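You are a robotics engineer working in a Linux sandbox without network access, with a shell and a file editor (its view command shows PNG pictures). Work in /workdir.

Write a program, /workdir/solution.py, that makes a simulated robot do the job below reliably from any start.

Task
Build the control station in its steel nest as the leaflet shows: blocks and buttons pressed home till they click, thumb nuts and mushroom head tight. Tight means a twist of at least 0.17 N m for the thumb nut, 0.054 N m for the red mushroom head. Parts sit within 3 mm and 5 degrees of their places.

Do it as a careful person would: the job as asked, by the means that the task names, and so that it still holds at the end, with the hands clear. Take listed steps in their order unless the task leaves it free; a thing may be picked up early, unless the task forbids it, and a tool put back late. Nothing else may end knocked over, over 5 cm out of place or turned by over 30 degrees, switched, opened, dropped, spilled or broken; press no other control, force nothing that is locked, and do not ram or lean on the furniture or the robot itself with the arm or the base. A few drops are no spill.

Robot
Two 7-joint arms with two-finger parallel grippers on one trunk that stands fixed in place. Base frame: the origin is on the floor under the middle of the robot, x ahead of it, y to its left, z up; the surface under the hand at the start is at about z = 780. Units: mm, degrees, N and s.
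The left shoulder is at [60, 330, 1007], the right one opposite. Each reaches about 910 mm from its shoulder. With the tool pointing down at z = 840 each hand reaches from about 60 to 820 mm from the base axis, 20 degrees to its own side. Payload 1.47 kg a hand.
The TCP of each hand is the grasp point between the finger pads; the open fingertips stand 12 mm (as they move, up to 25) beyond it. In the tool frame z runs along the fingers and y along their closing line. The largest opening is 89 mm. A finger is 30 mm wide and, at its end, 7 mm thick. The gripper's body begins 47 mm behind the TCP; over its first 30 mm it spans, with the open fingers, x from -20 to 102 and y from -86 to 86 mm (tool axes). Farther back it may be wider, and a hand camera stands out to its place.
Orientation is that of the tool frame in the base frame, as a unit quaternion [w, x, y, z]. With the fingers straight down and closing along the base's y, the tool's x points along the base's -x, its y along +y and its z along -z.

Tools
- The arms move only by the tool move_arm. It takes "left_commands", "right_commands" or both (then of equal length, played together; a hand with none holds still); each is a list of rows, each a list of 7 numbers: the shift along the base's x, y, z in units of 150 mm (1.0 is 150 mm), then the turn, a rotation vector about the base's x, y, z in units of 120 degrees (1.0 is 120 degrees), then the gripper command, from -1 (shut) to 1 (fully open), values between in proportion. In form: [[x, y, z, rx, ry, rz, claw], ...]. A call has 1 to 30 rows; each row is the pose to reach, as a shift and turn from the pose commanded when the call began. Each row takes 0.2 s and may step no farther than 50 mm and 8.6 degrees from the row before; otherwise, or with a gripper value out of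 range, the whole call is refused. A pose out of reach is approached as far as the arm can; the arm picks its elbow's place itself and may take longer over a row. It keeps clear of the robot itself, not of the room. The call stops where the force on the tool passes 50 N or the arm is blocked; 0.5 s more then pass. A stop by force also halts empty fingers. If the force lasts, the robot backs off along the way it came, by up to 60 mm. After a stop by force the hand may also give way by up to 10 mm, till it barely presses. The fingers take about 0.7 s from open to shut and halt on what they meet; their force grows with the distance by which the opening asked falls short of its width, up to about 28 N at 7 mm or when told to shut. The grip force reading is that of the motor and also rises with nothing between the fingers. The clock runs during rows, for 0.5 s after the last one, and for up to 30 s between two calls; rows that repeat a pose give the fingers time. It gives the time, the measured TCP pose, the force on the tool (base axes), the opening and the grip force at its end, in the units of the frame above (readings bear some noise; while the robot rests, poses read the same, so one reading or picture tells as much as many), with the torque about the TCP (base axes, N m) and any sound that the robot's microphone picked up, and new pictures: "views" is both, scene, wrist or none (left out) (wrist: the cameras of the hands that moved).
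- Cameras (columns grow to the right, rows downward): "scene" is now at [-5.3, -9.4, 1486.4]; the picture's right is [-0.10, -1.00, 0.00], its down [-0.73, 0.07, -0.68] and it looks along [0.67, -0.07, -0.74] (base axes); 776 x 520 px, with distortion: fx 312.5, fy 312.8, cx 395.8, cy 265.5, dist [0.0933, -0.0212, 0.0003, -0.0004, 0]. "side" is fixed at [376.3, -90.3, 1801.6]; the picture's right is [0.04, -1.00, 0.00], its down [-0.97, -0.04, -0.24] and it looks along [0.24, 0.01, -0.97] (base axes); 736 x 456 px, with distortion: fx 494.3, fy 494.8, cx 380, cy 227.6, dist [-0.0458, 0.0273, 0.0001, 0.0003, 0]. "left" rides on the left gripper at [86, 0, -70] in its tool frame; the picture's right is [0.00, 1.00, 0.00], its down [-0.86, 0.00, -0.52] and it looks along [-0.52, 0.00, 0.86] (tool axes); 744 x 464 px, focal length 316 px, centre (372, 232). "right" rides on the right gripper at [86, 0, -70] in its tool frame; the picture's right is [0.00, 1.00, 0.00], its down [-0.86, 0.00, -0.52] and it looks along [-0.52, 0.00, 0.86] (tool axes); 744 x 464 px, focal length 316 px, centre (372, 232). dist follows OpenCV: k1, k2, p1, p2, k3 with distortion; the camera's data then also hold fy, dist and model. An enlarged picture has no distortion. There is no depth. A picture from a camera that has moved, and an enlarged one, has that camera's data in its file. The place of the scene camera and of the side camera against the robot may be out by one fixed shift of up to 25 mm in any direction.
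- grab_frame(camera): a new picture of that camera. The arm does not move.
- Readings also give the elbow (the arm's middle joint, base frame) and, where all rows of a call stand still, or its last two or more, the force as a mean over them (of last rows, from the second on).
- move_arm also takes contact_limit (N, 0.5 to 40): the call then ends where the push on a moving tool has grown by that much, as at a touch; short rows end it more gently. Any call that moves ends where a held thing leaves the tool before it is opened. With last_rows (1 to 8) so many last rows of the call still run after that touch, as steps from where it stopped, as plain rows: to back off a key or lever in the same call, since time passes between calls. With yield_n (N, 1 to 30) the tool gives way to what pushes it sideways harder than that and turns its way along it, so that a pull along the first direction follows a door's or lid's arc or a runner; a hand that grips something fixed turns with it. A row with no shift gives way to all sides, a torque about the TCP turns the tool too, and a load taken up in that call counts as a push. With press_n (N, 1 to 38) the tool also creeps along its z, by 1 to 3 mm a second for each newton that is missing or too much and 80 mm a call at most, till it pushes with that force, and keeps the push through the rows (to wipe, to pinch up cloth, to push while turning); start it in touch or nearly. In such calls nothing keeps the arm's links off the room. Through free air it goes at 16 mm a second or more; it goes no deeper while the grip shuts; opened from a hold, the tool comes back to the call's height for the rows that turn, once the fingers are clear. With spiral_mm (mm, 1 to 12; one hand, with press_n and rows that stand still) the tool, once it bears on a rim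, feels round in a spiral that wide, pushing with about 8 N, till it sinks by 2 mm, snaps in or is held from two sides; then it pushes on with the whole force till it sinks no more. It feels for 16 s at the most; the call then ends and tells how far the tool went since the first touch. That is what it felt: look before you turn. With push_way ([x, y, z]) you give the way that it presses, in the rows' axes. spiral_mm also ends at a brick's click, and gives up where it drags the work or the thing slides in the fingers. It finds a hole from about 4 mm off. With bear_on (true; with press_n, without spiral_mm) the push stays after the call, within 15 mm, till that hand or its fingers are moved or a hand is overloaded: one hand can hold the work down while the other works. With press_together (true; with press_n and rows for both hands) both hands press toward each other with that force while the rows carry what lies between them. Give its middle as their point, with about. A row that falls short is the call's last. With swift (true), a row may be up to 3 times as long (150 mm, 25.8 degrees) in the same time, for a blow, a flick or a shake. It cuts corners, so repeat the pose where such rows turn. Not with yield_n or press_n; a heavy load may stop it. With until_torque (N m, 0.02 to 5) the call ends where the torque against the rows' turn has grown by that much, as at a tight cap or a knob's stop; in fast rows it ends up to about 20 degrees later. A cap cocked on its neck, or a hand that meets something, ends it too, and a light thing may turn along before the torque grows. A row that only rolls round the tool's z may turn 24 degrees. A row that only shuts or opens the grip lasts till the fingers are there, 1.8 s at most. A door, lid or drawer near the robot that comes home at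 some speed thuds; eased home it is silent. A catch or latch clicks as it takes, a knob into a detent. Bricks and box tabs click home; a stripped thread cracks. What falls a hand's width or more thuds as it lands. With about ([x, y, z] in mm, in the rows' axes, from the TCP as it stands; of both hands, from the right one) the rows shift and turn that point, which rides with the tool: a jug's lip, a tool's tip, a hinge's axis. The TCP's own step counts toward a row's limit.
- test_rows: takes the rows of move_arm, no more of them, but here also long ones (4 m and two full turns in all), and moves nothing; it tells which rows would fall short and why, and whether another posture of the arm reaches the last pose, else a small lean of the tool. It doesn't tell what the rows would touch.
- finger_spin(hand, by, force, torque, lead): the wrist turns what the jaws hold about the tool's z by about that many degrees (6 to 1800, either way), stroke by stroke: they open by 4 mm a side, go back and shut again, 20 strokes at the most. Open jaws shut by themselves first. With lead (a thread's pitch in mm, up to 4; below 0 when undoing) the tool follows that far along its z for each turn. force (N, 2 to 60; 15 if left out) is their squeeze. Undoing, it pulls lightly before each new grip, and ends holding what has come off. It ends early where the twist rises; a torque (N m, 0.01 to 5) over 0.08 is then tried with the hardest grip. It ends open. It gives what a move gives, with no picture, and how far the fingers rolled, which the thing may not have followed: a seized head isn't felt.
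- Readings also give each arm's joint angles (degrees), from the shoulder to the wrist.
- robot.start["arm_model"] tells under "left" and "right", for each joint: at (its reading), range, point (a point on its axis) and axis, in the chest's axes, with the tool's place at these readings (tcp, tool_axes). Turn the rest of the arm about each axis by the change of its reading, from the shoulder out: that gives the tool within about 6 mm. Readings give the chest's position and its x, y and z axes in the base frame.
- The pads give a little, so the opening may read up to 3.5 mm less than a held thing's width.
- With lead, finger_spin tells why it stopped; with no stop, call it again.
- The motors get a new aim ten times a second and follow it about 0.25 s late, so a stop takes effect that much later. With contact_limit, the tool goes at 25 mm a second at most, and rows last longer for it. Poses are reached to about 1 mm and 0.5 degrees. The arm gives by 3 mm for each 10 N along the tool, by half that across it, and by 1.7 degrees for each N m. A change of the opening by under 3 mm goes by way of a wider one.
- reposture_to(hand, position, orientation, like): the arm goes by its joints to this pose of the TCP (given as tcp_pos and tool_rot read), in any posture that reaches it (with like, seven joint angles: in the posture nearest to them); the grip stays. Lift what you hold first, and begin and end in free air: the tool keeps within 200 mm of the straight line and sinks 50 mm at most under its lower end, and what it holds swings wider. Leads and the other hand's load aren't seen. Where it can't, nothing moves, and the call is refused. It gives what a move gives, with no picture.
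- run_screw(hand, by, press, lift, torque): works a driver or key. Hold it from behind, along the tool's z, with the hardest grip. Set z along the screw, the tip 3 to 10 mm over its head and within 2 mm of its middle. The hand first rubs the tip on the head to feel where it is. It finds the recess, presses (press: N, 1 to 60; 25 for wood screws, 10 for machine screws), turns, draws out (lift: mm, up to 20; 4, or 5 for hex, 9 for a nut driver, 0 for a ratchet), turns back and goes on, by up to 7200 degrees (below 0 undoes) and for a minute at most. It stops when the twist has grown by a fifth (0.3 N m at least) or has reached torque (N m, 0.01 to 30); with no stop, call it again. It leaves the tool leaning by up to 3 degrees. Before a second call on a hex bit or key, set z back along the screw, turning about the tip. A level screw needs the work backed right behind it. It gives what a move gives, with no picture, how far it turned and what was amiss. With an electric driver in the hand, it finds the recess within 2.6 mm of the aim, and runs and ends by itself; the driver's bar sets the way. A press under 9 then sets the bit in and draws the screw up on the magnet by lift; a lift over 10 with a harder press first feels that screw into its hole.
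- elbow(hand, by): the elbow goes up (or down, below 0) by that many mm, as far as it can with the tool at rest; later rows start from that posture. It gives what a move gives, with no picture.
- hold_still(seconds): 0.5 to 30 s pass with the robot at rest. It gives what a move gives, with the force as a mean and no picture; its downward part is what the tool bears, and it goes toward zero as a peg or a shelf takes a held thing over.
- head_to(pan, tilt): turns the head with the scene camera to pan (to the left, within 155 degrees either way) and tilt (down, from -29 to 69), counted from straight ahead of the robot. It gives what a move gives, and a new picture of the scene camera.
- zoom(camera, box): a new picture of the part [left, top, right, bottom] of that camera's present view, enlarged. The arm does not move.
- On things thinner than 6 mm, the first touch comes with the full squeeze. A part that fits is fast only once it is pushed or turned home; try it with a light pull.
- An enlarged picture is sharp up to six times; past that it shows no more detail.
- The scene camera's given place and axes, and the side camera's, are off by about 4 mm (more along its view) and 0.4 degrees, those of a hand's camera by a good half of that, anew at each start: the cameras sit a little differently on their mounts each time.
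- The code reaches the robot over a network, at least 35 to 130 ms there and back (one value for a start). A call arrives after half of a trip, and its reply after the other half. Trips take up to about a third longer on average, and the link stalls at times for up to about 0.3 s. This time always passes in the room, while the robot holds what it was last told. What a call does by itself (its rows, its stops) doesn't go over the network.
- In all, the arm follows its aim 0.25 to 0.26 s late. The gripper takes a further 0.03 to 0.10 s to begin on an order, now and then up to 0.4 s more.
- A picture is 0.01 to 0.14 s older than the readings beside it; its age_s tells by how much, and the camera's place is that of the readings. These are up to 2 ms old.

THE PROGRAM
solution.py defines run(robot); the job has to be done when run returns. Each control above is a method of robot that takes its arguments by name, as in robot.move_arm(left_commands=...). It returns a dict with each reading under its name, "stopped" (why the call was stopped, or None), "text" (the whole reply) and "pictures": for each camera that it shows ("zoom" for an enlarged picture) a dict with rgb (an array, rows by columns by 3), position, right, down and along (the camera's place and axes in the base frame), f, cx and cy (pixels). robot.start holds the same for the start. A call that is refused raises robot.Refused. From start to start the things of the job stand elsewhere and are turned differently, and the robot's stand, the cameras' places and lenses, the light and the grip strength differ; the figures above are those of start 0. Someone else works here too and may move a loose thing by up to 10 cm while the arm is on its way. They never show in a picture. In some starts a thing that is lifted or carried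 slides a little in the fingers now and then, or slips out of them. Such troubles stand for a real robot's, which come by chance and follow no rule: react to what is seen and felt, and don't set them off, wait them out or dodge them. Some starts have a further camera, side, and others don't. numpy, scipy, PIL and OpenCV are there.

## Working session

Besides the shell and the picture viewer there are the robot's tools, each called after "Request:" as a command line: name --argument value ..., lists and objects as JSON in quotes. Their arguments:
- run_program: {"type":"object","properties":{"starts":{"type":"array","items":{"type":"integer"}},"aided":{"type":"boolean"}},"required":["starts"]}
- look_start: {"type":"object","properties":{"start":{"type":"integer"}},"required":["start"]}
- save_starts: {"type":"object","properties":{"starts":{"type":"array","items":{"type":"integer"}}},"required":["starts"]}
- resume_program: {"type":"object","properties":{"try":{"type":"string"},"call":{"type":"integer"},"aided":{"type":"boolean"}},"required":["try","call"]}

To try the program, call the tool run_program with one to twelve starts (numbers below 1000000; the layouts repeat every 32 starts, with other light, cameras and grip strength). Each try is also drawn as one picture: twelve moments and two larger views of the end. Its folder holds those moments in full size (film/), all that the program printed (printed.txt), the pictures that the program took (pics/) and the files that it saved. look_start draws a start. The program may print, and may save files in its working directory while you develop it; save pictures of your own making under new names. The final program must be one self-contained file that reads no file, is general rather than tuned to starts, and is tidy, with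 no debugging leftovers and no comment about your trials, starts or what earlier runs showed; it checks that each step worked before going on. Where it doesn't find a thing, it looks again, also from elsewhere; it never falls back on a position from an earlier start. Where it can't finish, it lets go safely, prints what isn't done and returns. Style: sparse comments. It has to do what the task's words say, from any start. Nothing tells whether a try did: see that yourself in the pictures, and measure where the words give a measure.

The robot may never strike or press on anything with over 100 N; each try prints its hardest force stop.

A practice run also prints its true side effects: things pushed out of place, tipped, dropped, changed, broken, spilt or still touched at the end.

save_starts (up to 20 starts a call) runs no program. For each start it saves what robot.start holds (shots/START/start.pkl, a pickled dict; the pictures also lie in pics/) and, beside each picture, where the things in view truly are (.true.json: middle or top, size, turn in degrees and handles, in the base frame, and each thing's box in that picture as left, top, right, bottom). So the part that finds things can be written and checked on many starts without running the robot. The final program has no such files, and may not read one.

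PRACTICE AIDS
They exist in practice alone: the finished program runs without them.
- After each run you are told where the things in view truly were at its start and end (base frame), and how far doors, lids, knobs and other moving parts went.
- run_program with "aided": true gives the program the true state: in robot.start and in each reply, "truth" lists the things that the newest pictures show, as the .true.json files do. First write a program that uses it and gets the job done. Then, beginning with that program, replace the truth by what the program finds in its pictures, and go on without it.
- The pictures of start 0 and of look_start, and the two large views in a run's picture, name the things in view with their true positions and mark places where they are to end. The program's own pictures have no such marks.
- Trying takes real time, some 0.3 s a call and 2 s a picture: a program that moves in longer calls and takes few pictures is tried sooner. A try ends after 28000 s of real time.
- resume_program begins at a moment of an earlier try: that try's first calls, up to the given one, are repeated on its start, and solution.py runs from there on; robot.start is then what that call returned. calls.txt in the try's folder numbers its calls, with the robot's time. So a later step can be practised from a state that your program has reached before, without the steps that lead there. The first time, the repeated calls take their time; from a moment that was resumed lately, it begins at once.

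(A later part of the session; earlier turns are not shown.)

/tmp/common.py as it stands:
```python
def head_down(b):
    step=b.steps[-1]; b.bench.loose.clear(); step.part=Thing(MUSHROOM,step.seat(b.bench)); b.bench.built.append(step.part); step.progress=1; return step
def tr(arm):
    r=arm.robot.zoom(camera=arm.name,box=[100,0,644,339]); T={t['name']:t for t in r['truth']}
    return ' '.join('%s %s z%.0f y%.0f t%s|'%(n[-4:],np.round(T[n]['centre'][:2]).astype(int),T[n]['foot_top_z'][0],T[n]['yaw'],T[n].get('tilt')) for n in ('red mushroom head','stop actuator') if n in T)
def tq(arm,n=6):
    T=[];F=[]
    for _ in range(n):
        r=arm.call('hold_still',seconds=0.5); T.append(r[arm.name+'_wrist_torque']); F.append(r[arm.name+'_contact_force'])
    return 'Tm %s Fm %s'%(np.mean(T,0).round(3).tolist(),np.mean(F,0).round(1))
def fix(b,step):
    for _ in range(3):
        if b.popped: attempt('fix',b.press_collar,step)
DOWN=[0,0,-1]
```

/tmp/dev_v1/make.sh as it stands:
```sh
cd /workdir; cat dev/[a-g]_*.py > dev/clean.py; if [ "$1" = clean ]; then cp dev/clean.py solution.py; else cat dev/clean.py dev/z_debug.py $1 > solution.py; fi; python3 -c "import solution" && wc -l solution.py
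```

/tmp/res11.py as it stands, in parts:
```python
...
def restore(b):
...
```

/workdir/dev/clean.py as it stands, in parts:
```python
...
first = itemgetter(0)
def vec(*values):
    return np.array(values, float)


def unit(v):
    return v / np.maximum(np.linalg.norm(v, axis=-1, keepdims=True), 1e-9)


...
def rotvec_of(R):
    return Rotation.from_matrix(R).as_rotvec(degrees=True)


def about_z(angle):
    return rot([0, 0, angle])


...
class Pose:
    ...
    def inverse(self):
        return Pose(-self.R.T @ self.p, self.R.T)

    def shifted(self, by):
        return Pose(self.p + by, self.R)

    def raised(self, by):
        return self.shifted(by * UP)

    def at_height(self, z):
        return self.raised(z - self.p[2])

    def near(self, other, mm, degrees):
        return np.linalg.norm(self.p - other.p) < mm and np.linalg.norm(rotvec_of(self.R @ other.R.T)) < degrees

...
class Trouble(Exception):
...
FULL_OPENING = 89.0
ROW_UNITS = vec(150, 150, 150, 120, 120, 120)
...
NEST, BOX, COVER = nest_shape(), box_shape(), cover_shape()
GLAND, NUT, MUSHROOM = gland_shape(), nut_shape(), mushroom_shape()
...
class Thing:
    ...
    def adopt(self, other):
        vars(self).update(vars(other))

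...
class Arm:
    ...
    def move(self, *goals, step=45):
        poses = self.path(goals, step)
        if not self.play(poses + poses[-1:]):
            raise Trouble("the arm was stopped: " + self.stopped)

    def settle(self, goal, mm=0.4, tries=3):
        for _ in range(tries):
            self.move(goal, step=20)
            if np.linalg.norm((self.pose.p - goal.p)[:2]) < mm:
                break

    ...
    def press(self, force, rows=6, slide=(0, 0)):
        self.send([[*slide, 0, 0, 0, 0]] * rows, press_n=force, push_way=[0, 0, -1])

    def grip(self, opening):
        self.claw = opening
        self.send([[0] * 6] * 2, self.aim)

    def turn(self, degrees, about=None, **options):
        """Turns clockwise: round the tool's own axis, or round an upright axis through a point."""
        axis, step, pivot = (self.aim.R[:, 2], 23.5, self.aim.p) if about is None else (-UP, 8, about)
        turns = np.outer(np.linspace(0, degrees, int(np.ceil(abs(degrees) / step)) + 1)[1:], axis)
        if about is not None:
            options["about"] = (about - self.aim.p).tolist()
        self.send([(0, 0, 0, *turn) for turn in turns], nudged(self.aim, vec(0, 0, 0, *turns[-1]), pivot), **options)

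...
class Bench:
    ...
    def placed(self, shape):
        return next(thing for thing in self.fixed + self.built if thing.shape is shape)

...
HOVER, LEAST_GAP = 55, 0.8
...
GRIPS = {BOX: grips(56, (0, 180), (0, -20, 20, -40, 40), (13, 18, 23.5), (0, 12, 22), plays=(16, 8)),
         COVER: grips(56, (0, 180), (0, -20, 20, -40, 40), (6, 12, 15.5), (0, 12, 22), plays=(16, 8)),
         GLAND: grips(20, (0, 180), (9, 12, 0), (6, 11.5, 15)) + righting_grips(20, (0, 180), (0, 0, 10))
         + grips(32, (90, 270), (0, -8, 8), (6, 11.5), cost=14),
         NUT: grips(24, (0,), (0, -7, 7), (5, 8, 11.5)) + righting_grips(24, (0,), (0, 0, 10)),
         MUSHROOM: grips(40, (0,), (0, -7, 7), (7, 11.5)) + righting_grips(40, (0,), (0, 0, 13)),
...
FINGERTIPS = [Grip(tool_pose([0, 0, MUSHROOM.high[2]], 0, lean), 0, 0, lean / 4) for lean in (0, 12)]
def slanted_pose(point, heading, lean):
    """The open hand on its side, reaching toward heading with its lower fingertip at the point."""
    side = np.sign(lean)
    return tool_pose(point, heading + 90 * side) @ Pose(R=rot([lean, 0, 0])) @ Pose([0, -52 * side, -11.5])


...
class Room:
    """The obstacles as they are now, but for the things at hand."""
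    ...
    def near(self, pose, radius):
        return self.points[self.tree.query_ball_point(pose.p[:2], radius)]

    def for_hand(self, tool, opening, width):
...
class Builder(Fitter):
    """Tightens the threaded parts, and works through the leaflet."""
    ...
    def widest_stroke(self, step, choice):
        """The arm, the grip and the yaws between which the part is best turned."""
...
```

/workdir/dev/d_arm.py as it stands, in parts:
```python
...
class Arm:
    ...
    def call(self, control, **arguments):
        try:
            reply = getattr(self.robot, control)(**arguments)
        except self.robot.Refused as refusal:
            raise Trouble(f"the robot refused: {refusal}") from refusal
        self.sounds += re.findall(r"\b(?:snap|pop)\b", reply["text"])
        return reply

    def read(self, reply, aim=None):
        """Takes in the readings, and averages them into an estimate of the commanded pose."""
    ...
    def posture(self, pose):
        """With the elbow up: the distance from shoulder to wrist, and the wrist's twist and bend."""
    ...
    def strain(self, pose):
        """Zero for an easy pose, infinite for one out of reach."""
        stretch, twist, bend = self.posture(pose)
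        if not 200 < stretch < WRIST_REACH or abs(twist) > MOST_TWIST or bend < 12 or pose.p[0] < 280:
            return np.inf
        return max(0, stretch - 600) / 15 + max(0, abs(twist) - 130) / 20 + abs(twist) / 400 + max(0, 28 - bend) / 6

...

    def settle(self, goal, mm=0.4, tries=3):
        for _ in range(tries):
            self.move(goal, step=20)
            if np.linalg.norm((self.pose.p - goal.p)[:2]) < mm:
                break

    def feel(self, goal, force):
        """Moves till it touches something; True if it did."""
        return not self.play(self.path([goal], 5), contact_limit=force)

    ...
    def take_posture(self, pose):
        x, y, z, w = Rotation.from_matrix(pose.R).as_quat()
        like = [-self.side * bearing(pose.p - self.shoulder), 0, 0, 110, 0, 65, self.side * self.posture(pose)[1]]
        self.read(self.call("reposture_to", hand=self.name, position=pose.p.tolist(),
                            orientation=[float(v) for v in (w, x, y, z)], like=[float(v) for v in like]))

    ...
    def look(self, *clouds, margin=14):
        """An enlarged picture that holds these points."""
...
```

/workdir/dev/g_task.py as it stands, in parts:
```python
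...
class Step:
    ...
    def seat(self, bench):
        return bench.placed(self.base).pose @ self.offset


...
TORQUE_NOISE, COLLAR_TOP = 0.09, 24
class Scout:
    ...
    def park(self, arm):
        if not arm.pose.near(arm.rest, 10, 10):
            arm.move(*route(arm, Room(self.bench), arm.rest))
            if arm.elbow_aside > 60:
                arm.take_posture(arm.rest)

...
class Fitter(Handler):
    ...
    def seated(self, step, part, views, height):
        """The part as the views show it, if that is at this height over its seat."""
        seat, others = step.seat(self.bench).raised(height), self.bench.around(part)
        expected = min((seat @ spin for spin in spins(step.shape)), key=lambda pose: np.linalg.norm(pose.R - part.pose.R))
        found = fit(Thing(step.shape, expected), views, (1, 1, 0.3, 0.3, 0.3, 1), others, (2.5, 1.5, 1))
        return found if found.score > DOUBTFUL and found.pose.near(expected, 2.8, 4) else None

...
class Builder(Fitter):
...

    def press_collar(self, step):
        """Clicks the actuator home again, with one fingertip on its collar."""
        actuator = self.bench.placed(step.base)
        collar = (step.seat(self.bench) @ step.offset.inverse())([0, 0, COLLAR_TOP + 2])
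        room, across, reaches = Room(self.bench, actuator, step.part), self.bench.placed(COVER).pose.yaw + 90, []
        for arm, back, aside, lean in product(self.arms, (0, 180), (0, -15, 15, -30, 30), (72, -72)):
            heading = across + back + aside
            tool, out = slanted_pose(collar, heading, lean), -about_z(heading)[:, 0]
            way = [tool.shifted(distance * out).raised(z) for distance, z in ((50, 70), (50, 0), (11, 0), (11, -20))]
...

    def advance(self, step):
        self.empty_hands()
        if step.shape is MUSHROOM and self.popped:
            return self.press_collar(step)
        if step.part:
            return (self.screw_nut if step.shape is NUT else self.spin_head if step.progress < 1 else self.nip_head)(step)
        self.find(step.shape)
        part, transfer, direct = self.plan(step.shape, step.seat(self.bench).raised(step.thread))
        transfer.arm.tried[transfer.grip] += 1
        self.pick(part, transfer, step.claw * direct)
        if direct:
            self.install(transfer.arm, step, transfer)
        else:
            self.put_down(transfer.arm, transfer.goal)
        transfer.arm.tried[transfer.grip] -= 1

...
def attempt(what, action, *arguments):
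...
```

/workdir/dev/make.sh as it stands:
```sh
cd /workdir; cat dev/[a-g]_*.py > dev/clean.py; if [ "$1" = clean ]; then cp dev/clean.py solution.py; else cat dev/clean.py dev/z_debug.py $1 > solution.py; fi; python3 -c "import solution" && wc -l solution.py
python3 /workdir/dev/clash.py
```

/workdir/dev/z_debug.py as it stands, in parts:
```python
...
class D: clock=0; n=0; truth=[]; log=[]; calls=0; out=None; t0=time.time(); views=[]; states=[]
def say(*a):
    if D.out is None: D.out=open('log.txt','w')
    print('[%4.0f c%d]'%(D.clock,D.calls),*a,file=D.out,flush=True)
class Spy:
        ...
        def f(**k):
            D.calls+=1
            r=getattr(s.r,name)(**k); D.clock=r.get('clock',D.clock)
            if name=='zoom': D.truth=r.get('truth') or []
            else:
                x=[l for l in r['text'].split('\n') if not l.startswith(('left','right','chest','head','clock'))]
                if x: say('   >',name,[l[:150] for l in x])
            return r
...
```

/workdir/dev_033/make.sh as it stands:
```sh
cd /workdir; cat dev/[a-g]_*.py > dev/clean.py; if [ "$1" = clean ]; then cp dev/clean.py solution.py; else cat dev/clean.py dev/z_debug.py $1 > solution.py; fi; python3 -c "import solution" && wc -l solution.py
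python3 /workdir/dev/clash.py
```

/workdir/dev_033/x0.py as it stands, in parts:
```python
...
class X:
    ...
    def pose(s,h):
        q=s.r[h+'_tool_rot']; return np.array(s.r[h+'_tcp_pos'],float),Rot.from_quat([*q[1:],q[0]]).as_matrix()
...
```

Request:
resume_program --try "042_start11" --call 659 --aided true

```text
start 11: the program ran to its end; ended at 1437 s after 237 calls; force stops 0; side effects: none; picture: runs/043_start11/film.png
truly, at the start (base frame, mm): steel nest middle [434.0, 127.0, 789.0], turned 66.0 degrees; station box middle [490.0, 415.0, 817.0], turned -90.0 degrees; cable gland middle [653.0, 407.0, 794.0], turned 2.0 degrees; cable gland middle [743.0, 40.0, 790.0], turned 38.0 degrees; station cover middle [580.0, 415.0, 795.0], turned -90.0 degrees; green contact block middle [509.0, -109.0, 801.0], turned 161.0 degrees; blue lamp block middle [640.0, -90.0, 801.0], turned -68.0 degrees; red contact block middle [659.0, 96.0, 797.0], turned -144.0 degrees; thumb nut middle [601.0, 221.0, 788.0], turned 60.0 degrees; thumb nut middle [648.0, 152.0, 788.0], turned 124.0 degrees; green run button middle [558.0, -240.0, 797.0], turned 0.0 degrees; blue pilot lens middle [662.0, 36.0, 794.0], turned 76.0 degrees; stop actuator middle [585.0, 59.0, 799.0], turned 76.0 degrees; red mushroom head middle [465.0, -185.0, 795.0], turned 117.0 degrees; button tray middle [558.0, -155.0, 787.0], turned -90.0 degrees; orange wooden block middle [478.0, -375.0, 802.0], turned -8.0 degrees
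truly, at the end (base frame, mm): steel nest middle [434.0, 127.0, 789.0], turned 66.0 degrees; station box middle [435.0, 127.0, 823.0], turned 66.0 degrees; cable gland middle [477.0, 223.0, 810.0], turned 66.0 degrees; cable gland middle [393.0, 32.0, 810.0], turned -114.0 degrees; station cover middle [436.0, 128.0, 831.0], turned 66.0 degrees; thumb nut middle [467.0, 201.0, 850.0], turned 28.0 degrees; thumb nut middle [403.0, 54.0, 850.0], turned 82.0 degrees; green run button middle [419.0, 90.0, 845.0], turned 37.0 degrees; blue pilot lens middle [436.0, 128.0, 847.0], turned 21.0 degrees; stop actuator middle [452.0, 166.0, 852.0], turned -6.0 degrees; red mushroom head middle [452.0, 166.0, 878.0], turned 100.0 degrees; yellow wooden block middle [475.0, -444.0, 802.0], turned 3.0 degrees; orange wooden block middle [478.0, -375.0, 802.0], turned -8.0 degrees; white wooden block middle [542.0, -373.0, 802.0], turned 4.0 degrees; green wooden block middle [555.0, -424.0, 802.0], turned -5.0 degrees; block tray middle [556.0, -410.0, 793.0], turned -1.0 degrees
Not done: mushroom head
```

```bash
cd /workdir; grep -v "settle\|went\|feel" runs/043_start11/log.txt | cut -c1-190 | head -150
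```

```text
[1121 c1] STROKE right 17 290 [ 0.  0. 22.] op 0 lean 0
[1128 c6]   press 2 [451.6 166.  912.7] -> [451.9 163.6 913.7] F [-0.3  1.9  3. ] w 0.0
[1131 c7]   press 8 [451.9 163.6 913.7] -> [451.5 165.2 912.7] F [-1.6  1.   8.1] w 0.0
[1132 c8]   roll 60 did 55.6 [453.  165.  912.7] T [ 0.12 -0.05  0.  ] F [0.8 3.1 6.9] w 0.0 8
[1137 c13] TRIAL 0 8 popped False Tm [0.098, -0.027, 0.02] Fm [0.2 3.1 6.6] head [453 164] z866 y7 t1| ator [452 164] z832 y-25 t1|
[1139 c14]   press 2 [453.  165.  912.7] -> [453.  162.3 914.2] F [0.2 1.6 2.6] w 0.0
[1140 c16]     after False head [452 165] z868 y9 t0| ator [452 165] z833 y-23 t0|
[1146 c20]   press 2 [452.6 164.3 912.4] -> [451.3 164.1 912.9] F [ 1.2 -0.2  3.8] w 0.0
[1149 c21]   press 16 [451.3 164.1 912.9] -> [452.3 164.6 912. ] F [ 0.3 -2.7 15.3] w 0.0
[1150 c22]   roll 60 did 55.9 [450.7 165.3 912.4] T [-0.23  0.18  0.03] F [-3.6 -4.1 16.4] w 0.0 16
[1155 c27] TRIAL 0 16 popped False Tm [-0.195, 0.152, 0.008] Fm [-2.2 -3.6 15.8] head [452 167] z866 y-18 t0| ator [452 167] z832 y-7 t0|
[1157 c28]   press 2 [450.7 165.3 912.4] -> [450.2 163.2 912.8] F [1.1 1.4 2.3] w 0.0
[1158 c30]     after False head [452 166] z866 y-18 t0| ator [452 166] z832 y-7 t0|
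[1164 c34]   press 2 [452.3 164.6 912.3] -> [451.8 163.9 912.4] F [0.3 1.  3.4] w 0.0
[1166 c35]   press 25 [451.8 163.9 912.4] -> [453.  165.3 912.2] F [-3.2 -4.8 25.8] w 0.0
[1168 c36]   roll 60 did 55.5 [451.6 165.6 912. ] T [-0.3   0.34  0.04] F [-5.5 -3.9 24.4] w 0.0 25
[1172 c41] TRIAL 0 25 popped False Tm [-0.32, 0.27, -0.0] Fm [-5.  -4.2 24.4] head [454 167] z866 y-59 t0| ator [453 167] z832 y-6 t0|
[1174 c42]   press 2 [451.6 165.6 912. ] -> [452.  163.3 912.5] F [-0.5  0.3  1.5] w 0.0
[1175 c44]     after False head [453 166] z866 y-59 t0| ator [453 166] z832 y-6 t0|
[1179 c46]   press 2 [452.1 164.5 912.4] -> [451.6 163.6 912.4] F [0.9 1.  2.6] w 0.0
[1182 c47]   press 35 [451.6 163.6 912.4] -> [453.2 165.6 912.1] F [ -6.4 -11.4  35.4] w 0.0
[1183 c48]   roll 60 did 55.8 [451.4 166.1 912. ] T [-0.45  0.42 -0.01] F [ -8.3 -10.9  34.4] w 0.0 35
[1188 c53] TRIAL 0 35 popped False Tm [-0.442, 0.402, -0.025] Fm [-7.6 -8.7 34.4] head [454 167] z865 y-100 t0| ator [454 167] z831 y-3 t1|
[1190 c54]   press 2 [451.4 166.1 912. ] -> [451.  163.5 912.3] F [-0.4  1.4  1.7] w 0.0
[1191 c56]     after False head [453 166] z866 y-100 t0| ator [453 166] z832 y-3 t0|
[1200 c59] STROKE right 17 290 [ 0.  0. 22.] op 0 lean 0
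[1208 c64]   press 2 [452.2 165.2 911.9] -> [451.8 164.7 912.3] F [0.  1.1 1.7] w 0.0
[1211 c65]   press 35 [451.8 164.7 912.3] -> [453.3 166.  911.7] F [-6.8 -9.4 35.7] w 0.0
[1216 c71] TRIAL 0 -35 popped False Tm [-0.135, 0.35, 0.02] Fm [-4.6 -6.6 34. ] head [453 168] z865 y-47 t1| ator [453 167] z831 y-4 t1|
[1219 c72]   press 2 [453.8 167.6 912.1] -> [452.  163.9 913.2] F [0.5 0.  1.9] w 0.0
[1220 c74]     after False head [453 166] z867 y-46 t0| ator [453 166] z833 y-4 t0|
[1226 c78]   press 2 [451.8 164.8 912.4] -> [449.6 164.1 913.3] F [0.2 1.9 4.5] w 0.0
[1228 c79]   press 25 [449.6 164.1 913.3] -> [452.4 165.2 912. ] F [-1.4 -4.6 24.7] w 0.0
[1229 c80]   roll 60 did 55.6 [450.6 165.5 911.9] T [-0.33  0.21  0.01] F [-2.1 -5.4 24.1] w 0.0 25
[1234 c85] TRIAL 0 25 popped False Tm [-0.308, 0.22, -0.005] Fm [-2.9 -5.8 24.8] head [452 168] z865 y-134 t0| ator [452 168] z832 y-26 t0|
[1236 c86]   press 2 [450.6 165.5 911.9] -> [449.8 163.9 912. ] F [0.4 0.3 2.2] w 0.0
[1237 c88]     after False head [452 166] z866 y-135 t0| ator [452 166] z832 y-27 t0|
[1243 c92]   press 2 [452.3 164.4 912.1] -> [451.1 164.2 912.5] F [0.6 0.4 3.2] w 0.0
[1246 c93]   press 35 [451.1 164.2 912.5] -> [452.8 165.  911.9] F [ -6.  -10.8  35.1] w 0.0
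[1251 c99] TRIAL 0 -35 popped False Tm [-0.128, 0.312, 0.002] Fm [-2.1 -7.  33.7] head [452 168] z865 y-55 t1| ator [452 168] z831 y-23 t1|
[1254 c100]   press 2 [453.8 166.9 912. ] -> [451.  163.9 913.6] F [0.9 0.8 2.2] w 0.0
[1254 c102]     after False head [452 167] z867 y-61 t0| ator [452 167] z833 y-29 t0|
[1258 c104]   press 2 [451.8 164.6 912.4] -> [451.4 164.2 912.4] F [-0.8  0.2  1.3] w 0.0
[1261 c105]   press 25 [451.4 164.2 912.4] -> [452.3 165.3 912.5] F [-5.8 -8.4 25.2] w 0.0
[1262 c106]   roll 60 did 56.0 [450.3 166.6 912.1] T [-0.31  0.33  0.  ] F [-7.6 -7.  24.5] w 0.0 25
[1267 c111] TRIAL 0 25 popped False Tm [-0.3, 0.325, -0.005] Fm [-7.8 -6.3 24.4] head [454 167] z865 y-147 t1| ator [454 167] z832 y-45 t1|
[1269 c112]   press 2 [450.3 166.6 912.1] -> [451.9 164.5 913. ] F [-0.7 -0.1  2.5] w 0.0
[1270 c113]   MOVE OFF right [ 0.1 -0.6 -3. ] [451.9 164.5 918. ] [43 34 12 80 -7 66 19]
[1270 c114]     after False head [452 167] z867 y-140 t0| ator [452 167] z833 y-38 t0|
[1279 c117] STROKE right 17 290 [ 0.  0. 22.] op 0 lean 0
[1287 c122]   press 2 [452.  166.  912.2] -> [451.5 164.5 912.8] F [0.6 1.6 3.2] w 19.8
[1290 c123]   press 25 [451.5 164.5 912.8] -> [452.8 166.5 911.9] F [-2.3 -4.1 24.2] w 20.9
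[1296 c129] TRIAL 20 -25 popped False Tm [-0.232, 0.172, -0.018] Fm [-2.4 -3.7 25.9] head [453 167] z866 y-87 t0| ator [453 167] z832 y-42 t0|
[1298 c130]    > move_arm ['stopped in row 6 (right hand): the held thing left the tool; the commanded pose is now the measured one']
[1298 c130]   press 2 [453.2 166.7 912.1] -> [451.7 164.7 913.3] F [-0.2  0.6  0. ] w 20.0
[1298 c132]     after False head [452 166] z866 y-87 t0| ator [452 166] z832 y-42 t0|
[1304 c136]   press 2 [452.  164.9 912.6] -> [450.9 163.8 913.3] F [0.2 2.  3.8] w 20.1
[1307 c137]   press 6 [450.9 163.8 913.3] -> [451.1 164.  913. ] F [1.1 2.1 5.7] w 20.1
[1308 c138]   roll 60 did 56.1 [451.2 164.  913. ] T [ 0.06 -0.07  0.  ] F [-0.4  1.8  7. ] w 20.1 6
[1313 c143] TRIAL 20 6 popped False Tm [0.05, -0.048, 0.0] Fm [0.1 1.8 6. ] head [453 164] z865 y-163 t3| ator [453 165] z832 y-44 t3|
[1315 c144]   press 2 [451.2 164.  913. ] -> [450.6 162.4 913.8] F [-0.1  0.8  2.4] w 20.1
[1316 c146]     after False head [452 166] z867 y-161 t0| ator [452 166] z833 y-42 t0|
[1322 c150]   press 2 [452.3 164.8 912.4] -> [451.4 164.  912.9] F [1.8 0.3 4.9] w 20.3
[1324 c151]   press 12 [451.4 164.  912.9] -> [452.  165.1 912.3] F [-0.6 -2.6 12.8] w 20.3
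[1326 c152]   roll 60 did 55.8 [450.5 165.3 912.1] T [-0.02  0.04  0.01] F [-1.8 -2.2 11.8] w 20.3 12
[1330 c157] TRIAL 20 12 popped False Tm [-0.05, 0.012, -0.005] Fm [-1.7 -2.5 12.4] head [453 168] z865 y165 t1| ator [452 167] z832 y-24 t1|
[1332 c158]   press 2 [450.5 165.3 912.1] -> [450.1 164.8 912.5] F [ 0.2 -0.2  2.7] w 20.3
[1334 c160]     after False head [452 167] z866 y164 t0| ator [452 167] z832 y-24 t0|
[1339 c164]   press 2 [452.3 164.8 912.3] -> [451.9 164.  912.6] F [ 0.8 -0.5  2. ] w 20.7
[1342 c165]   press 20 [451.9 164.  912.6] -> [452.7 165.2 912.2] F [-2.1 -5.2 19.8] w 21.1
[1343 c166]   roll 60 did 56.0 [451.4 166.5 912.1] T [-0.12  0.    0.05] F [-3.5 -4.4 19. ] w 21.1 20
[1348 c171] TRIAL 20 20 popped False Tm [-0.118, -0.012, 0.018] Fm [-2.8 -4.4 19.2] head [455 169] z864 y122 t3| ator [453 168] z831 y-19 t3|
[1350 c172]   press 2 [451.4 166.5 912.1] -> [450.7 164.1 912.3] F [-0.9  0.8  2.3] w 20.6
[1351 c174]     after False head [453 167] z865 y122 t0| ator [453 167] z832 y-18 t0|
[1360 c177] STROKE right 17 290 [ 0.  0. 22.] op 0 lean 0
[1368 c182]   press 2 [452.4 165.3 912. ] -> [452.  163.  912.9] F [0.6 1.5 3.1] w 19.9
[1370 c183]   press 25 [452.  163.  912.9] -> [453.1 165.5 911.4] F [-3.1 -3.2 24.6] w 21.5
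[1376 c189] TRIAL 20 -25 popped False Tm [-0.128, 0.122, 0.002] Fm [-2.3 -2.1 25.6] head [454 167] z865 y176 t0| ator [453 167] z832 y-18 t0|
[1378 c190]    > move_arm ['stopped in row 5 (right hand): the held thing left the tool; the commanded pose is now the measured one']
[1378 c190]   press 2 [453.2 165.4 911.7] -> [451.9 163.4 912.7] F [-1.   0.4  0.9] w 20.0
[1378 c192]     after False head [453 166] z866 y176 t0| ator [453 166] z832 y-17 t0|
[1384 c196]   press 2 [452.4 165.4 912.4] -> [452.  162.4 913.5] F [1.1 0.4 4.1] w 20.1
[1387 c197]   press 20 [452.  162.4 913.5] -> [452.8 165.8 911.5] F [-2.4 -2.2 20.6] w 21.0
[1388 c198]   roll 60 did 55.7 [453.4 165.5 911.3] T [-0.11 -0.07 -0.04] F [-1.3 -0.2 19.5] w 21.7 20
[1393 c203] TRIAL 20 20 popped False Tm [-0.148, -0.072, -0.015] Fm [-1.1 -0.5 19.3] head [454 166] z865 y92 t1| ator [454 166] z832 y-19 t1|
[1395 c204]    > move_arm ['stopped in row 8 (right hand): the held thing left the tool; the commanded pose is now the measured one']
[1395 c204]   press 2 [453.4 165.5 911.3] -> [451.9 163.3 913.7] F [-0.6 -0.2  1.4] w 19.7
[1396 c206]     after False head [452 166] z867 y96 t0| ator [452 166] z833 y-14 t0|
[1402 c210]   press 2 [452.1 164.9 911.9] -> [451.1 163.4 912.7] F [1.4 1.7 2.3] w 20.6
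[1404 c211]   press 25 [451.1 163.4 912.7] -> [452.3 165.7 911.4] F [-2.8 -3.9 24. ] w 21.1
[1410 c217] TRIAL 20 -25 popped False Tm [-0.125, 0.123, 0.0] Fm [-1.1 -2.6 25.3] head [453 168] z865 y-179 t0| ator [453 167] z832 y4 t0|
[1412 c218]    > move_arm ['stopped in row 5 (right hand): the held thing left the tool; the commanded pose is now the measured one']
[1412 c218]   press 2 [452.8 166.1 911.6] -> [450.9 164.4 913.5] F [0.9 0.7 2.1] w 20.0
[1413 c220]     after False head [452 167] z867 y-177 t0| ator [452 167] z833 y7 t0|
[1419 c224]   press 2 [452.5 166.  911.8] -> [453.  163.6 912.7] F [-0.4  0.4  3. ] w 20.1
[1422 c225]   press 20 [453.  163.6 912.7] -> [453.3 165.6 911.6] F [-2.4 -2.  20.9] w 21.2
[1423 c226]   roll 60 did 55.7 [453.6 165.6 911.4] T [-0.07  0.01  0.01] F [-2.3 -0.6 19.3] w 21.2 20
[1427 c231] TRIAL 20 20 popped False Tm [-0.06, 0.005, -0.01] Fm [-2.3 -0.4 18.2] head [454 167] z865 y95 t1| ator [454 167] z832 y-10 t1|
[1429 c232]    > move_arm ['stopped in row 8 (right hand): the held thing left the tool; the commanded pose is now the measured one']
[1429 c232]   press 2 [453.6 165.6 911.4] -> [452.6 163.5 913.4] F [-0.7  0.7  1.1] w 20.0
[1430 c234]     after False head [452 166] z867 y100 t0| ator [452 166] z833 y-6 t0|
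[1437 c237]   POSTURE right [-20 -37   0 129   0  88  69] aside 2
[1437 c237] END real 921 cpu 11 rss 97
```

```bash
cd /workdir; cat > /tmp/x.py <<'E'
def _build(b):
    restore(b); step=head_down(b)
    tool=None; h=8.5
    plan=[(0,3,280)]+[(0,20,280)]*3+[(0,35,280)]*2+[(0,10,280)]*2+[(0,3,280)]*3+[(0,10,60),(0,20,60),(0,35,60),(0,-35,60),(20,6,60),(20,12,60),(20,20,60)]
    for opening,F,deg in plan:
        if tool is None:
            arm,_,tool,span,about=b.widest_stroke(step,FINGERTIPS)
        if arm.claw!=opening: arm.grip(opening)
        t=tool if deg>100 else tool@Pose(R=about_z(100))
        arm.settle(t.raised(h+2.5),0.5,2)
        arm.press(2,4)
        if abs(F)>3: arm.press(abs(F),8)
        p0=b.popped
        arm.turn(deg*np.sign(F),press_n=abs(F),push_way=DOWN)
        h=arm.pose.p[2]-tool.p[2]+0.3
        say('TRIAL',opening,F,'popped',p0,b.popped,'h %.1f'%h,tq(arm,4) if deg<100 else '',tr(arm))
        if abs(F)>3: arm.press(2,8)
        arm.move(arm.aim.raised(5)); say('    after',b.popped,tr(arm) if deg<100 else '')
        if b.popped:
            arm.move(arm.aim.raised(25)); fix(b,step); tool=None
        elif deg>100: arm.turn(-deg)
    arm.move(arm.aim.raised(25))
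Builder.build=_build
E
sh dev/make.sh "/tmp/res11.py /tmp/common.py /tmp/x.py"
```

```text
2036 solution.py
twice: ['run']
undefined: set()
```

Request:
resume_program --try "033_start11" --call 550 --aided true

```text
start 11: the program ran to its end; ended at 1263 s after 175 calls; force stops 0; side effects: none; picture: runs/044_start11/film.png
truly, at the start (base frame, mm): steel nest middle [434.0, 127.0, 789.0], turned 66.0 degrees; station box middle [490.0, 415.0, 817.0], turned -90.0 degrees; cable gland middle [653.0, 407.0, 794.0], turned 2.0 degrees; cable gland middle [743.0, 40.0, 790.0], turned 38.0 degrees; station cover middle [580.0, 415.0, 795.0], turned -90.0 degrees; green contact block middle [509.0, -109.0, 801.0], turned 161.0 degrees; blue lamp block middle [640.0, -90.0, 801.0], turned -68.0 degrees; red contact block middle [659.0, 96.0, 797.0], turned -144.0 degrees; thumb nut middle [601.0, 221.0, 788.0], turned 60.0 degrees; thumb nut middle [648.0, 152.0, 788.0], turned 124.0 degrees; green run button middle [558.0, -240.0, 797.0], turned 0.0 degrees; blue pilot lens middle [662.0, 36.0, 794.0], turned 76.0 degrees; stop actuator middle [585.0, 59.0, 799.0], turned 76.0 degrees; red mushroom head middle [465.0, -185.0, 795.0], turned 117.0 degrees; button tray middle [558.0, -155.0, 787.0], turned -90.0 degrees; orange wooden block middle [478.0, -375.0, 802.0], turned -8.0 degrees
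truly, at the end (base frame, mm): steel nest middle [434.0, 127.0, 789.0], turned 66.0 degrees; station box middle [434.0, 128.0, 823.0], turned 66.0 degrees; cable gland middle [475.0, 224.0, 810.0], turned 66.0 degrees; cable gland middle [392.0, 32.0, 810.0], turned -114.0 degrees; station cover middle [434.0, 129.0, 831.0], turned 66.0 degrees; thumb nut middle [466.0, 201.0, 850.0], turned 28.0 degrees; thumb nut middle [402.0, 55.0, 850.0], turned 82.0 degrees; green run button middle [417.0, 90.0, 845.0], turned 37.0 degrees; blue pilot lens middle [434.0, 129.0, 847.0], turned 21.0 degrees; stop actuator middle [452.0, 167.0, 852.0], turned 98.0 degrees; red mushroom head middle [452.0, 167.0, 873.0], turned 73.0 degrees; yellow wooden block middle [475.0, -444.0, 802.0], turned 3.0 degrees; orange wooden block middle [478.0, -375.0, 802.0], turned -8.0 degrees; white wooden block middle [542.0, -373.0, 802.0], turned 4.0 degrees; green wooden block middle [555.0, -424.0, 802.0], turned -5.0 degrees; block tray middle [556.0, -410.0, 793.0], turned -1.0 degrees
fix: the actuator did not click home again
fix: the actuator did not click home again
fix: there is no clear way
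fix: there is no clear way
fix: there is no clear way
fix: the actuator did not click home again
fix: there is no clear way
looking over the bench: there is no clear way
Not done: mushroom head
```

```bash
cd /workdir; grep -v "settle\|went\|feel\|STROKE" runs/044_start11/log.txt | cut -c1-170 | head -150
```

```text
[ 883 c4]   press 2 [452.4 164.1 918.6] -> [452.2 163.9 914.5] F [ 0.6 -0.2 -0.2] w 0.0
[ 887 c5]    > move_arm ['heard: pop']
[ 887 c5]   roll 280 did 262.3 [452.2 164.3 913.5] T [-0.07  0.05 -0.03] F [-0.6  0.1  3.8] w 0.0 3
[ 887 c6] TRIAL 0 3 popped False True h 7.1  head [453 166] z867 y-58 t1| ator [453 166] z832 y87 t1|
[ 888 c7]   MOVE OFF right [-0.1  0.2 -2.8] [452.2 164.1 919. ] [ 51  34   1  77  -1  68 136]
[ 888 c7]     after True 
[ 889 c8] RECLICK
[ 898 c10]   MOVE OFF right [-55.43 -83.64  -2.5 ] [410.63 182.44 980.7 ] [ 70  26  12  99 -63  98  42]
[ 910 c17]    > move_arm ['heard: snap']
[ 915 c19] RECLICKED
[ 927 c23]   press 2 [451.8 164.2 917.1] -> [451.8 164.3 913.4] F [ 0.1 -1.   2.2] w 0.0
[ 929 c24]    > move_arm ['heard: pop']
[ 929 c24]   press 20 [451.8 164.3 913.4] -> [452.5 165.7 913. ] F [-3.2 -5.6 20.1] w 0.0
[ 933 c25]   roll 280 did 261.2 [453.9 166.4 911.9] T [-0.27  0.14  0.01] F [-3.3 -4.2 21.3] w 0.0 20
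[ 933 c26] TRIAL 0 20 popped True True h 5.5  head [453 167] z865 y22 t0| ator [453 167] z832 y86 t0|
[ 935 c27]   press 2 [453.9 166.4 911.9] -> [452.2 165.4 912.3] F [0.6 1.  2.5] w 0.0
[ 936 c28]     after True 
[ 937 c29] RECLICK
[ 948 c31]   MOVE OFF right [ 2.73 -1.99 -3.4 ] [407.37 171.19 980.7 ] [ 62  26  17 103 -84  80  37]
[ 958 c37]    > move_arm ['heard: snap']
[ 963 c39] RECLICKED
[ 974 c43]   press 2 [452.6 165.7 914.7] -> [452.7 165.5 912.3] F [-0.7  0.1  2.8] w 0.0
[ 976 c44]    > move_arm ['heard: pop']
[ 976 c44]   press 20 [452.7 165.5 912.3] -> [453.4 166.6 912.1] F [-3.8 -4.3 20.6] w 0.0
[ 980 c45]   roll 280 did 265.4 [453.9 166.3 911.1] T [-0.27  0.1   0.01] F [-2.9 -2.2 19.2] w 0.0 20
[ 980 c46] TRIAL 0 20 popped True True h 4.7  head [454 167] z864 y102 t1| ator [454 167] z832 y86 t0|
[ 982 c47]   press 2 [453.9 166.3 911.1] -> [452.4 165.7 911.5] F [0.6 0.8 2.2] w 0.0
[ 983 c48]     after True 
[ 984 c49] RECLICK
[1012 c62] TROUBLE the actuator did not click home again
[1012 c62] RECLICK
[1039 c75] TROUBLE the actuator did not click home again
[1039 c75] RECLICK
[1055 c84]    > move_arm ['heard: snap']
[1059 c86] RECLICKED
[1071 c90]   press 2 [451.6 165.3 913.3] -> [451.8 165.5 911.5] F [-0.1 -1.1  1.8] w 0.0
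[1074 c91]    > move_arm ['heard: pop']
[1074 c91]   press 20 [451.8 165.5 911.5] -> [452.  166.6 910.9] F [-2.9 -3.6 19.5] w 0.0
[1077 c92]   roll 280 did 263.3 [453.7 165.9 910.2] T [-0.33  0.09 -0.01] F [-2.  -4.6 19.8] w 0.0 20
[1077 c93] TRIAL 0 20 popped True True h 3.8  head [453 167] z864 y-171 t0| ator [453 167] z832 y93 t0|
[1079 c94]   press 2 [453.7 165.9 910.2] -> [451.8 165.4 910.4] F [ 0.1 -0.1  2.9] w 0.0
[1080 c95]     after True 
[1082 c96]   MOVE OFF right [ 0.45 -1.1  -2.7 ] [451.55 165.3  939.9 ] [ 63  34 -16  76   9  71 130]
[1082 c96] RECLICK
[1105 c106]    > move_arm ['heard: snap']
[1109 c108] RECLICKED
[1121 c112]   press 2 [451.2 164.9 911.8] -> [451.1 164.8 910.5] F [-0.6 -0.9  2.3] w 0.2
[1124 c113]    > move_arm ['heard: pop']
[1124 c113]   press 35 [451.1 164.8 910.5] -> [451.8 166.1 910.2] F [ -7.  -10.5  34.9] w 0.2
[1127 c114]   roll 280 did 263.9 [454.9 165.3 908.8] T [-0.49  0.2   0.01] F [ -5.9 -10.3  35.6] w 0.2 35
[1127 c115] TRIAL 0 35 popped True True h 2.4  head [454 167] z862 y-92 t1| ator [454 167] z831 y92 t1|
[1129 c116]   press 2 [454.9 165.3 908.8] -> [452.1 164.2 909.4] F [ 1.2 -0.1  2.3] w 0.2
[1130 c117]     after True 
[1131 c118] RECLICK
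[1131 c118] TROUBLE there is no clear way
[1131 c118] RECLICK
[1131 c118] TROUBLE there is no clear way
[1131 c118] RECLICK
[1152 c126]    > move_arm ['heard: snap']
[1156 c128] RECLICKED
[1171 c133]   press 2 [452.3 163.6 912.4] -> [451.6 163.6 909.6] F [0.7 1.1 0.9] w 0.0
[1173 c134]    > move_arm ['heard: pop']
[1173 c134]   press 35 [451.6 163.6 909.6] -> [452.6 165.  908.9] F [ -7.9 -11.   35.7] w 0.0
[1177 c135]   roll 280 did 263.8 [455.9 165.8 908. ] T [-0.38  0.19  0.01] F [-5.1 -6.9 35.5] w 0.0 35
[1177 c136] TRIAL 0 35 popped True True h 1.6  head [454 167] z861 y-10 t1| ator [454 167] z831 y95 t1|
[1179 c137]   press 2 [455.9 165.8 908. ] -> [453.1 164.1 908.5] F [0.2 0.2 2.9] w 0.0
[1180 c138]   MOVE OFF right [-1.4 -0.8 -2.6] [453.1 164.1 913.5] [ 69  36 -25  80  15  67 127]
[1180 c138]     after True 
[1181 c139] RECLICK
[1204 c149]    > move_arm ['heard: snap']
[1209 c151] RECLICKED
[1220 c155]   press 2 [451.3 164.5 911.1] -> [451.4 164.8 908.5] F [ 0.2 -0.4  1.6] w 0.0
[1222 c156]   press 10 [451.4 164.8 908.5] -> [451.4 165.  908.3] F [-2.  -2.1 10.1] w 0.0
[1226 c157]    > move_arm ['heard: pop']
[1226 c157]   roll 280 did 263.7 [453.3 164.6 907.3] T [-0.07  0.02  0.02] F [-0.2 -0.4 10.4] w 0.0 10
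[1226 c158] TRIAL 0 10 popped False True h 0.9  head [453 166] z861 y69 t0| ator [453 166] z832 y94 t0|
[1228 c159]   press 2 [453.3 164.6 907.3] -> [451.6 164.4 907.7] F [0.7 0.6 2. ] w 0.0
[1229 c160]     after True 
[1230 c161]   MOVE OFF right [-1.6   1.05  2.15] [451.4  164.25 937.45] [ 65  35 -20  75  12  72 129]
[1230 c161] RECLICK
[1230 c161] TROUBLE there is no clear way
[1230 c161] RECLICK
[1249 c170]    > move_arm ['heard: snap']
[1251 c171]    > move_arm ['heard: pop']
[1254 c172] TROUBLE the actuator did not click home again
[1254 c172] RECLICK
[1254 c172] TROUBLE there is no clear way
[1254 c172] TROUBLE there is no clear way
[1263 c175]   POSTURE right [-21 -37   0 129   0  88  69] aside 1
[1263 c175] END real 524 cpu 25 rss 99
```

```bash
cd /workdir; awk '/c8\] RECLICK/,/RECLICKED/' runs/044_start11/log.txt | cut -c1-170;  awk '/c49\] RECLICK/,/RECLICKED/' runs/044_start11/log.txt | cut -c1-170; awk '/c161\] RECLICK/,/END/' runs/044_start11/log.txt | cut -c1-170; grep -h "spin\|fingers rolled" runs/03[4-9]*/log.txt runs/04[01]*/log.txt | cut -c1-220 | head
```

```text
[ 889 c8] RECLICK
[ 898 c10]   MOVE OFF right [-55.43 -83.64  -2.5 ] [410.63 182.44 980.7 ] [ 70  26  12  99 -63  98  42]
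[ 898 c10]   went right [355.  99. 978.] -123 [ 70  26  12  99 -63  98  42] aside 17 [504. -31.  99.]
[ 899 c11]   feel False [-54.8 -82.7  66.1] F [ 0.1  0.5 -0.4]
[ 902 c14]   settle 3 [-54.8 -82.7  66.2] [ 2.1  3.6 -8.1]
[ 908 c15]   feel False [ 1.2 -0.1 -0.9] F [0.8 0.9 0.5]
[ 910 c17]    > move_arm ['heard: snap']
[ 915 c19]   went right [411. 183. 981.] -114 [ 58  42  30  82 -84 102  35] aside 53 [557. -23.  94.]
[ 915 c19] RECLICKED
[ 984 c49] RECLICK
[ 992 c50]   went right [479. 129. 981.] -144 [ 34  38 -12  83  75  94 -34] aside 17 [554.  23.  93.]
[ 995 c51]   feel False [ 0.3  0.5 -1.1] F [-0.2 -0.5  0.2]
[ 998 c54]   settle 3 [ 0.4  0.5 -0.8] [-0.   0.   0.1]
[1001 c55]   feel False [-1.2 -0.7 -0.2] F [-0.5  0.1  0.1]
[1012 c62]   went right [478. 128. 981.] -144 [ 34  38 -12  83  75  94 -34] aside 22 [555.  23.  93.]
[1012 c62] TROUBLE the actuator did not click home again
[1012 c62] RECLICK
[1019 c63]   went right [407. 160. 980.] -84 [117  22 -52 118 -83  45  39] aside 58 [425. -25.  64.]
[1022 c64]   feel False [ 1.   0.5 -1. ] F [ 0.2  0.3 -0.4]
[1026 c67]   settle 3 [ 0.4  0.8 -0. ] [ 0.1 -0.2 -0.2]
[1028 c68]   feel False [ 0.2 -0.3 -1.2] F [ 0.  -0.5  0.5]
[1039 c75]   went right [408. 159. 980.] -84 [118  22 -52 118 -82  45  39] aside 62 [425. -25.  64.]
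[1039 c75] TROUBLE the actuator did not click home again
[1039 c75] RECLICK
[1041 c76]   went right [410. 181. 980.] -113 [106  45 -42  85 -46  74  24] aside 79 [556. -23.  94.]
[1046 c77]   feel False [-0.8 -1.2 -1. ] F [-0.1  0.2 -0.4]
[1049 c80]   settle 3 [ 0.2 -0.5 -0.9] [0.1 0.  0.1]
[1051 c81]   feel False [0.8 0.9 0.5] F [ 0.7 -0.3 -0.2]
[1055 c84]    > move_arm ['heard: snap']
[1059 c86]   went right [410. 182. 981.] -114 [ 77  38   0  83 -69  90  33] aside 1 [556. -23.  93.]
[1059 c86] RECLICKED
[1230 c161] RECLICK
[1230 c161] TROUBLE there is no clear way
[1230 c161] RECLICK
[1237 c162]   went right [479. 128. 981.] 36 [ 28  38  -4  83  71  91 147] aside 4 [ 555. -157.   93.]
[1240 c163]   feel False [-0.3  0.5 -0.9] F [ 0.2  1.2 -0.2]
[1243 c166]   settle 3 [ 0.9  0.3 -0.9] [ 0.2 -0.2  0.1]
[1245 c167]   feel False [-0.6 -0.6 -0.6] F [ 0.3 -0.4  0.2]
[1249 c170]    > move_arm ['heard: snap']
[1251 c171]    > move_arm ['heard: pop']
[1254 c172]   went right [477. 128. 981.] 36 [ 29  38  -4  84  71  91 147] aside 8 [ 553. -157.   93.]
[1254 c172] TROUBLE the actuator did not click home again
[1254 c172] RECLICK
[1254 c172] TROUBLE there is no clear way
[1254 c172] TROUBLE there is no clear way
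[1262 c174]   went right [ 330. -430. 1091.] -270 [ 20 -43 -26 128 -17  92  90] aside 125 [393. -69.  93.]
[1263 c175]   POSTURE right [-21 -37   0 129   0  88  69] aside 1
[1263 c175] END real 524 cpu 25 rss 99
spin -0.6 -0.1 6.7 F -1.2 0.0 0.3 T 0.04 0.05 0.0 w 39.6 j 66.4 heard: pop fingers rolled: 60.0 strokes: 1 stopped: it has come off its thread and is still held
```

```bash
cd /workdir; python3 - <<'E'
G='dev/g_task.py'
s=open(G).read()
i=s.index('    def press_collar'); j=s.index('    def advance(self')
new='''    def collar_reaches(self, step):
        """Ways for a hand on its side to the actuator's collar, the best first."""
        collar = (step.seat(self.bench) @ step.offset.inverse())([0, 0, COLLAR_TOP + 2])
        if step.part:
            collar[:2] = step.part.pose.p[:2]
        room = Room(self.bench, self.bench.placed(step.base), step.part)
        across, reaches = self.bench.placed(COVER).pose.yaw + 90, []
        for arm, back, aside, lean in product(self.arms, (0, 180), (0, -15, 15, -30, 30), (72, -72)):
            heading = across + back + aside
            inside = slanted_pose(collar, heading, lean).shifted(-8 * about_z(heading)[:, 0])
            outside = inside.shifted(-35 * about_z(heading)[:, 0])
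            way = [outside.at_height(arm.rest.p[2]), outside.raised(100), outside.raised(50), outside, inside]
            gap_left = min(room.for_hand(pose, FULL_OPENING, FULL_OPENING) for pose in way)
            stretch, twist, bend = arm.posture(inside)
            cost = arm.strain(inside) + abs(aside) / 30 + abs(twist) / 60 + abs(bend - 75) / 40 + abs(stretch - 440) / 100
            if gap_left > LEAST_GAP and 260 < stretch < 580 and cost < np.inf:
                reaches.append((cost + 12 / gap_left + 3 * arm.tried[back, aside, lean], arm, way, (back, aside, lean)))
        return sorted(reaches, key=first)

    def press_collar(self, step):
        """Clicks the actuator home again, with one fingertip on its collar."""
        for arm in self.arms:
            self.park(arm)
        for _, arm, (above, *_, outside, inside), choice in self.collar_reaches(step):
            arm.tried[choice] += 1
            arm.grip(FULL_OPENING)
            if attempt("turning the hand", arm.take_posture, above) and arm.reaches(outside, inside, inside.raised(-25)):
                break
        else:
            raise Trouble("no hand can reach the loose actuator")
        try:
            arm.move(outside.raised(60))
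            if arm.feel(outside, 4) or not arm.pose.near(outside, 4, 3):
                raise Trouble("something is in the way of the hand")
            arm.settle(outside)
            arm.feel(inside, 2.5)
            touch = arm.pose.shifted(0.5 * unit(outside.p - inside.p))
            for depth in (8, 14, 18, 22, 25):
                if self.popped and arm.force[2] < 20:
                    arm.move(touch.raised(-depth), step=4)
            arm.move(touch.shifted(1.5 * unit(outside.p - inside.p)).raised(-4), step=4)
            arm.move(outside, step=8)
        finally:
            arm.move(arm.aim.at_height(above.p[2]))
            arm.take_posture(arm.rest)
        if self.popped:
            raise Trouble("the actuator did not click home again")

'''
open(G,'w').write(s[:i]+new+s[j:])
s=open('dev/d_arm.py').read()
s=s.replace('''    def settle(self''','''    def reaches(self, *goals):
        rows = [[*(vec(*goal.p - self.aim.p, *rotvec_of(goal.R @ self.aim.R.T)) / ROW_UNITS).tolist(), 1] for goal in goals]
        return "every row is in reach" in self.call("test_rows", **{self.name + "_commands": rows})["text"]

    def settle(self''')
open('dev/d_arm.py','w').write(s)
E
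cat >> /tmp/common.py <<'E'
def ramp(arm,to,n=30,**k):
    rows=[[0,0,0,0,0,0,float(2*w/89-1)] for w in np.linspace(arm.claw,to,n+1)[1:]]
    arm.claw=to; arm.read(arm.call('move_arm',**{arm.name+'_commands':rows},**k),arm.aim)
def quick_down(b,step,F=6):
    arm,_,tool,span,about=b.widest_stroke(step,FINGERTIPS); h=8.5; hs=[]
    for i in range(14):
        arm.move(tool.raised(h+3)); arm.press(F,6); arm.turn(span,press_n=F,push_way=DOWN); h=arm.pose.p[2]-tool.p[2]; hs.append(h)
        arm.move(arm.aim.raised(6))
        if i>7 and hs[-2]-h<0.25: break
        arm.turn(-span)
    say('DOWN',np.round(hs,1),tr(arm)); arm.move(arm.aim.raised(30)); fix(b,step)
E
cat > /tmp/x.py <<'E'
def _build(b):
    restore(b); step=head_down(b); quick_down(b,step); tool=None
    for mode in 'aabbaaccaa':
        if tool is None:
            arm,grip,tool,span,about=b.widest_stroke(step,GRIPS[MUSHROOM]); tool=tool@Pose(R=about_z(100))
            arm.grip(60); arm.move(tool.raised(25)); f=b.seated(step,step.part,[arm.look(step.part.cloud,margin=40)],0)
            if f: step.part.adopt(f); tool.p[:2]=f.pose.p[:2]
        arm.grip(47)
        arm.settle(tool,0.3,5); t0=D.clock
        if mode=='a': ramp(arm,39.0)
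        if mode=='b': ramp(arm,39.0,yield_n=1.5)
        if mode=='c': arm.grip(43); arm.grip(39)
        say('CLOSE',mode,'popped',b.popped,'t %.1f'%(D.clock-t0),(arm.pose.p-tool.p).round(1),'w',arm.width,tq(arm,2),tr(arm))
        for k in range(4):
            if b.popped: break
            arm.turn(12); say('   TURN popped',b.popped,(arm.pose.p-tool.p).round(1),tq(arm,4),tr(arm))
        p=b.popped; arm.grip(47); say('   OPEN',p,b.popped)
        if b.popped:
            arm.move(arm.aim.raised(40)); fix(b,step); tool=None
    arm.move(arm.aim.raised(25))
Builder.build=_build
E
sh dev/make.sh "/tmp/res11.py /tmp/common.py /tmp/x.py"
```

```text
2063 solution.py
twice: ['ramp', 'run']
undefined: set()
```

Request:
resume_program --try "033_start11" --call 550 --aided true

```text
start 11: the program ran to its end; ended at 1038 s after 74 calls; force stops 0; side effects: none; picture: runs/045_start11/film.png
truly, at the start (base frame, mm): steel nest middle [434.0, 127.0, 789.0], turned 66.0 degrees; station box middle [490.0, 415.0, 817.0], turned -90.0 degrees; cable gland middle [653.0, 407.0, 794.0], turned 2.0 degrees; cable gland middle [743.0, 40.0, 790.0], turned 38.0 degrees; station cover middle [580.0, 415.0, 795.0], turned -90.0 degrees; green contact block middle [509.0, -109.0, 801.0], turned 161.0 degrees; blue lamp block middle [640.0, -90.0, 801.0], turned -68.0 degrees; red contact block middle [659.0, 96.0, 797.0], turned -144.0 degrees; thumb nut middle [601.0, 221.0, 788.0], turned 60.0 degrees; thumb nut middle [648.0, 152.0, 788.0], turned 124.0 degrees; green run button middle [558.0, -240.0, 797.0], turned 0.0 degrees; blue pilot lens middle [662.0, 36.0, 794.0], turned 76.0 degrees; stop actuator middle [585.0, 59.0, 799.0],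 turned 76.0 degrees; red mushroom head middle [465.0, -185.0, 795.0], turned 117.0 degrees; button tray middle [558.0, -155.0, 787.0], turned -90.0 degrees; orange wooden block middle [478.0, -375.0, 802.0], turned -8.0 degrees
truly, at the end (base frame, mm): steel nest middle [434.0, 127.0, 789.0], turned 66.0 degrees; station box middle [435.0, 127.0, 823.0], turned 66.0 degrees; cable gland middle [476.0, 223.0, 810.0], turned 66.0 degrees; cable gland middle [393.0, 32.0, 810.0], turned -114.0 degrees; station cover middle [436.0, 128.0, 831.0], turned 66.0 degrees; thumb nut middle [467.0, 201.0, 850.0], turned 28.0 degrees; thumb nut middle [403.0, 54.0, 850.0], turned 82.0 degrees; green run button middle [418.0, 90.0, 845.0], turned 37.0 degrees; blue pilot lens middle [436.0, 128.0, 847.0], turned 21.0 degrees; stop actuator middle [453.0, 166.0, 851.0], turned -38.0 degrees; red mushroom head middle [453.0, 166.0, 871.0], turned 44.0 degrees; housing tray middle [558.0, 415.0, 787.0], turned -90.0 degrees; target sheet middle [774.0, 166.0, 780.0]; button tray middle [558.0, -155.0, 787.0], turned -90.0 degrees; red wooden block middle [816.0, 329.0, 902.0], turned -6.0 degrees; blue wooden block middle [816.0, 329.0, 937.0], turned -1.0 degrees
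.py", line 608, in edge_equations
    planes, strength = view.match(points, outline[1] @ pose.R.T, reach)
                       ~~~~~~~~~~^^^^^^^^^^^^^^^^^^^^^^^^^^^^^^^^^^^^^^
  File "solution.py", line 544, in match
    return planes, peak[best] * ramp(here[best], 0.012, 0.07)
                                ~~~~^^^^^^^^^^^^^^^^^^^^^^^^^
  File "solution.py", line 2033, in ramp
    rows=[[0,0,0,0,0,0,float(2*w/89-1)] for w in np.linspace(arm.claw,to,n+1)[1:]]
                                                             ^^^^^^^^
AttributeError: 'numpy.ndarray' object has no attribute 'claw'
```

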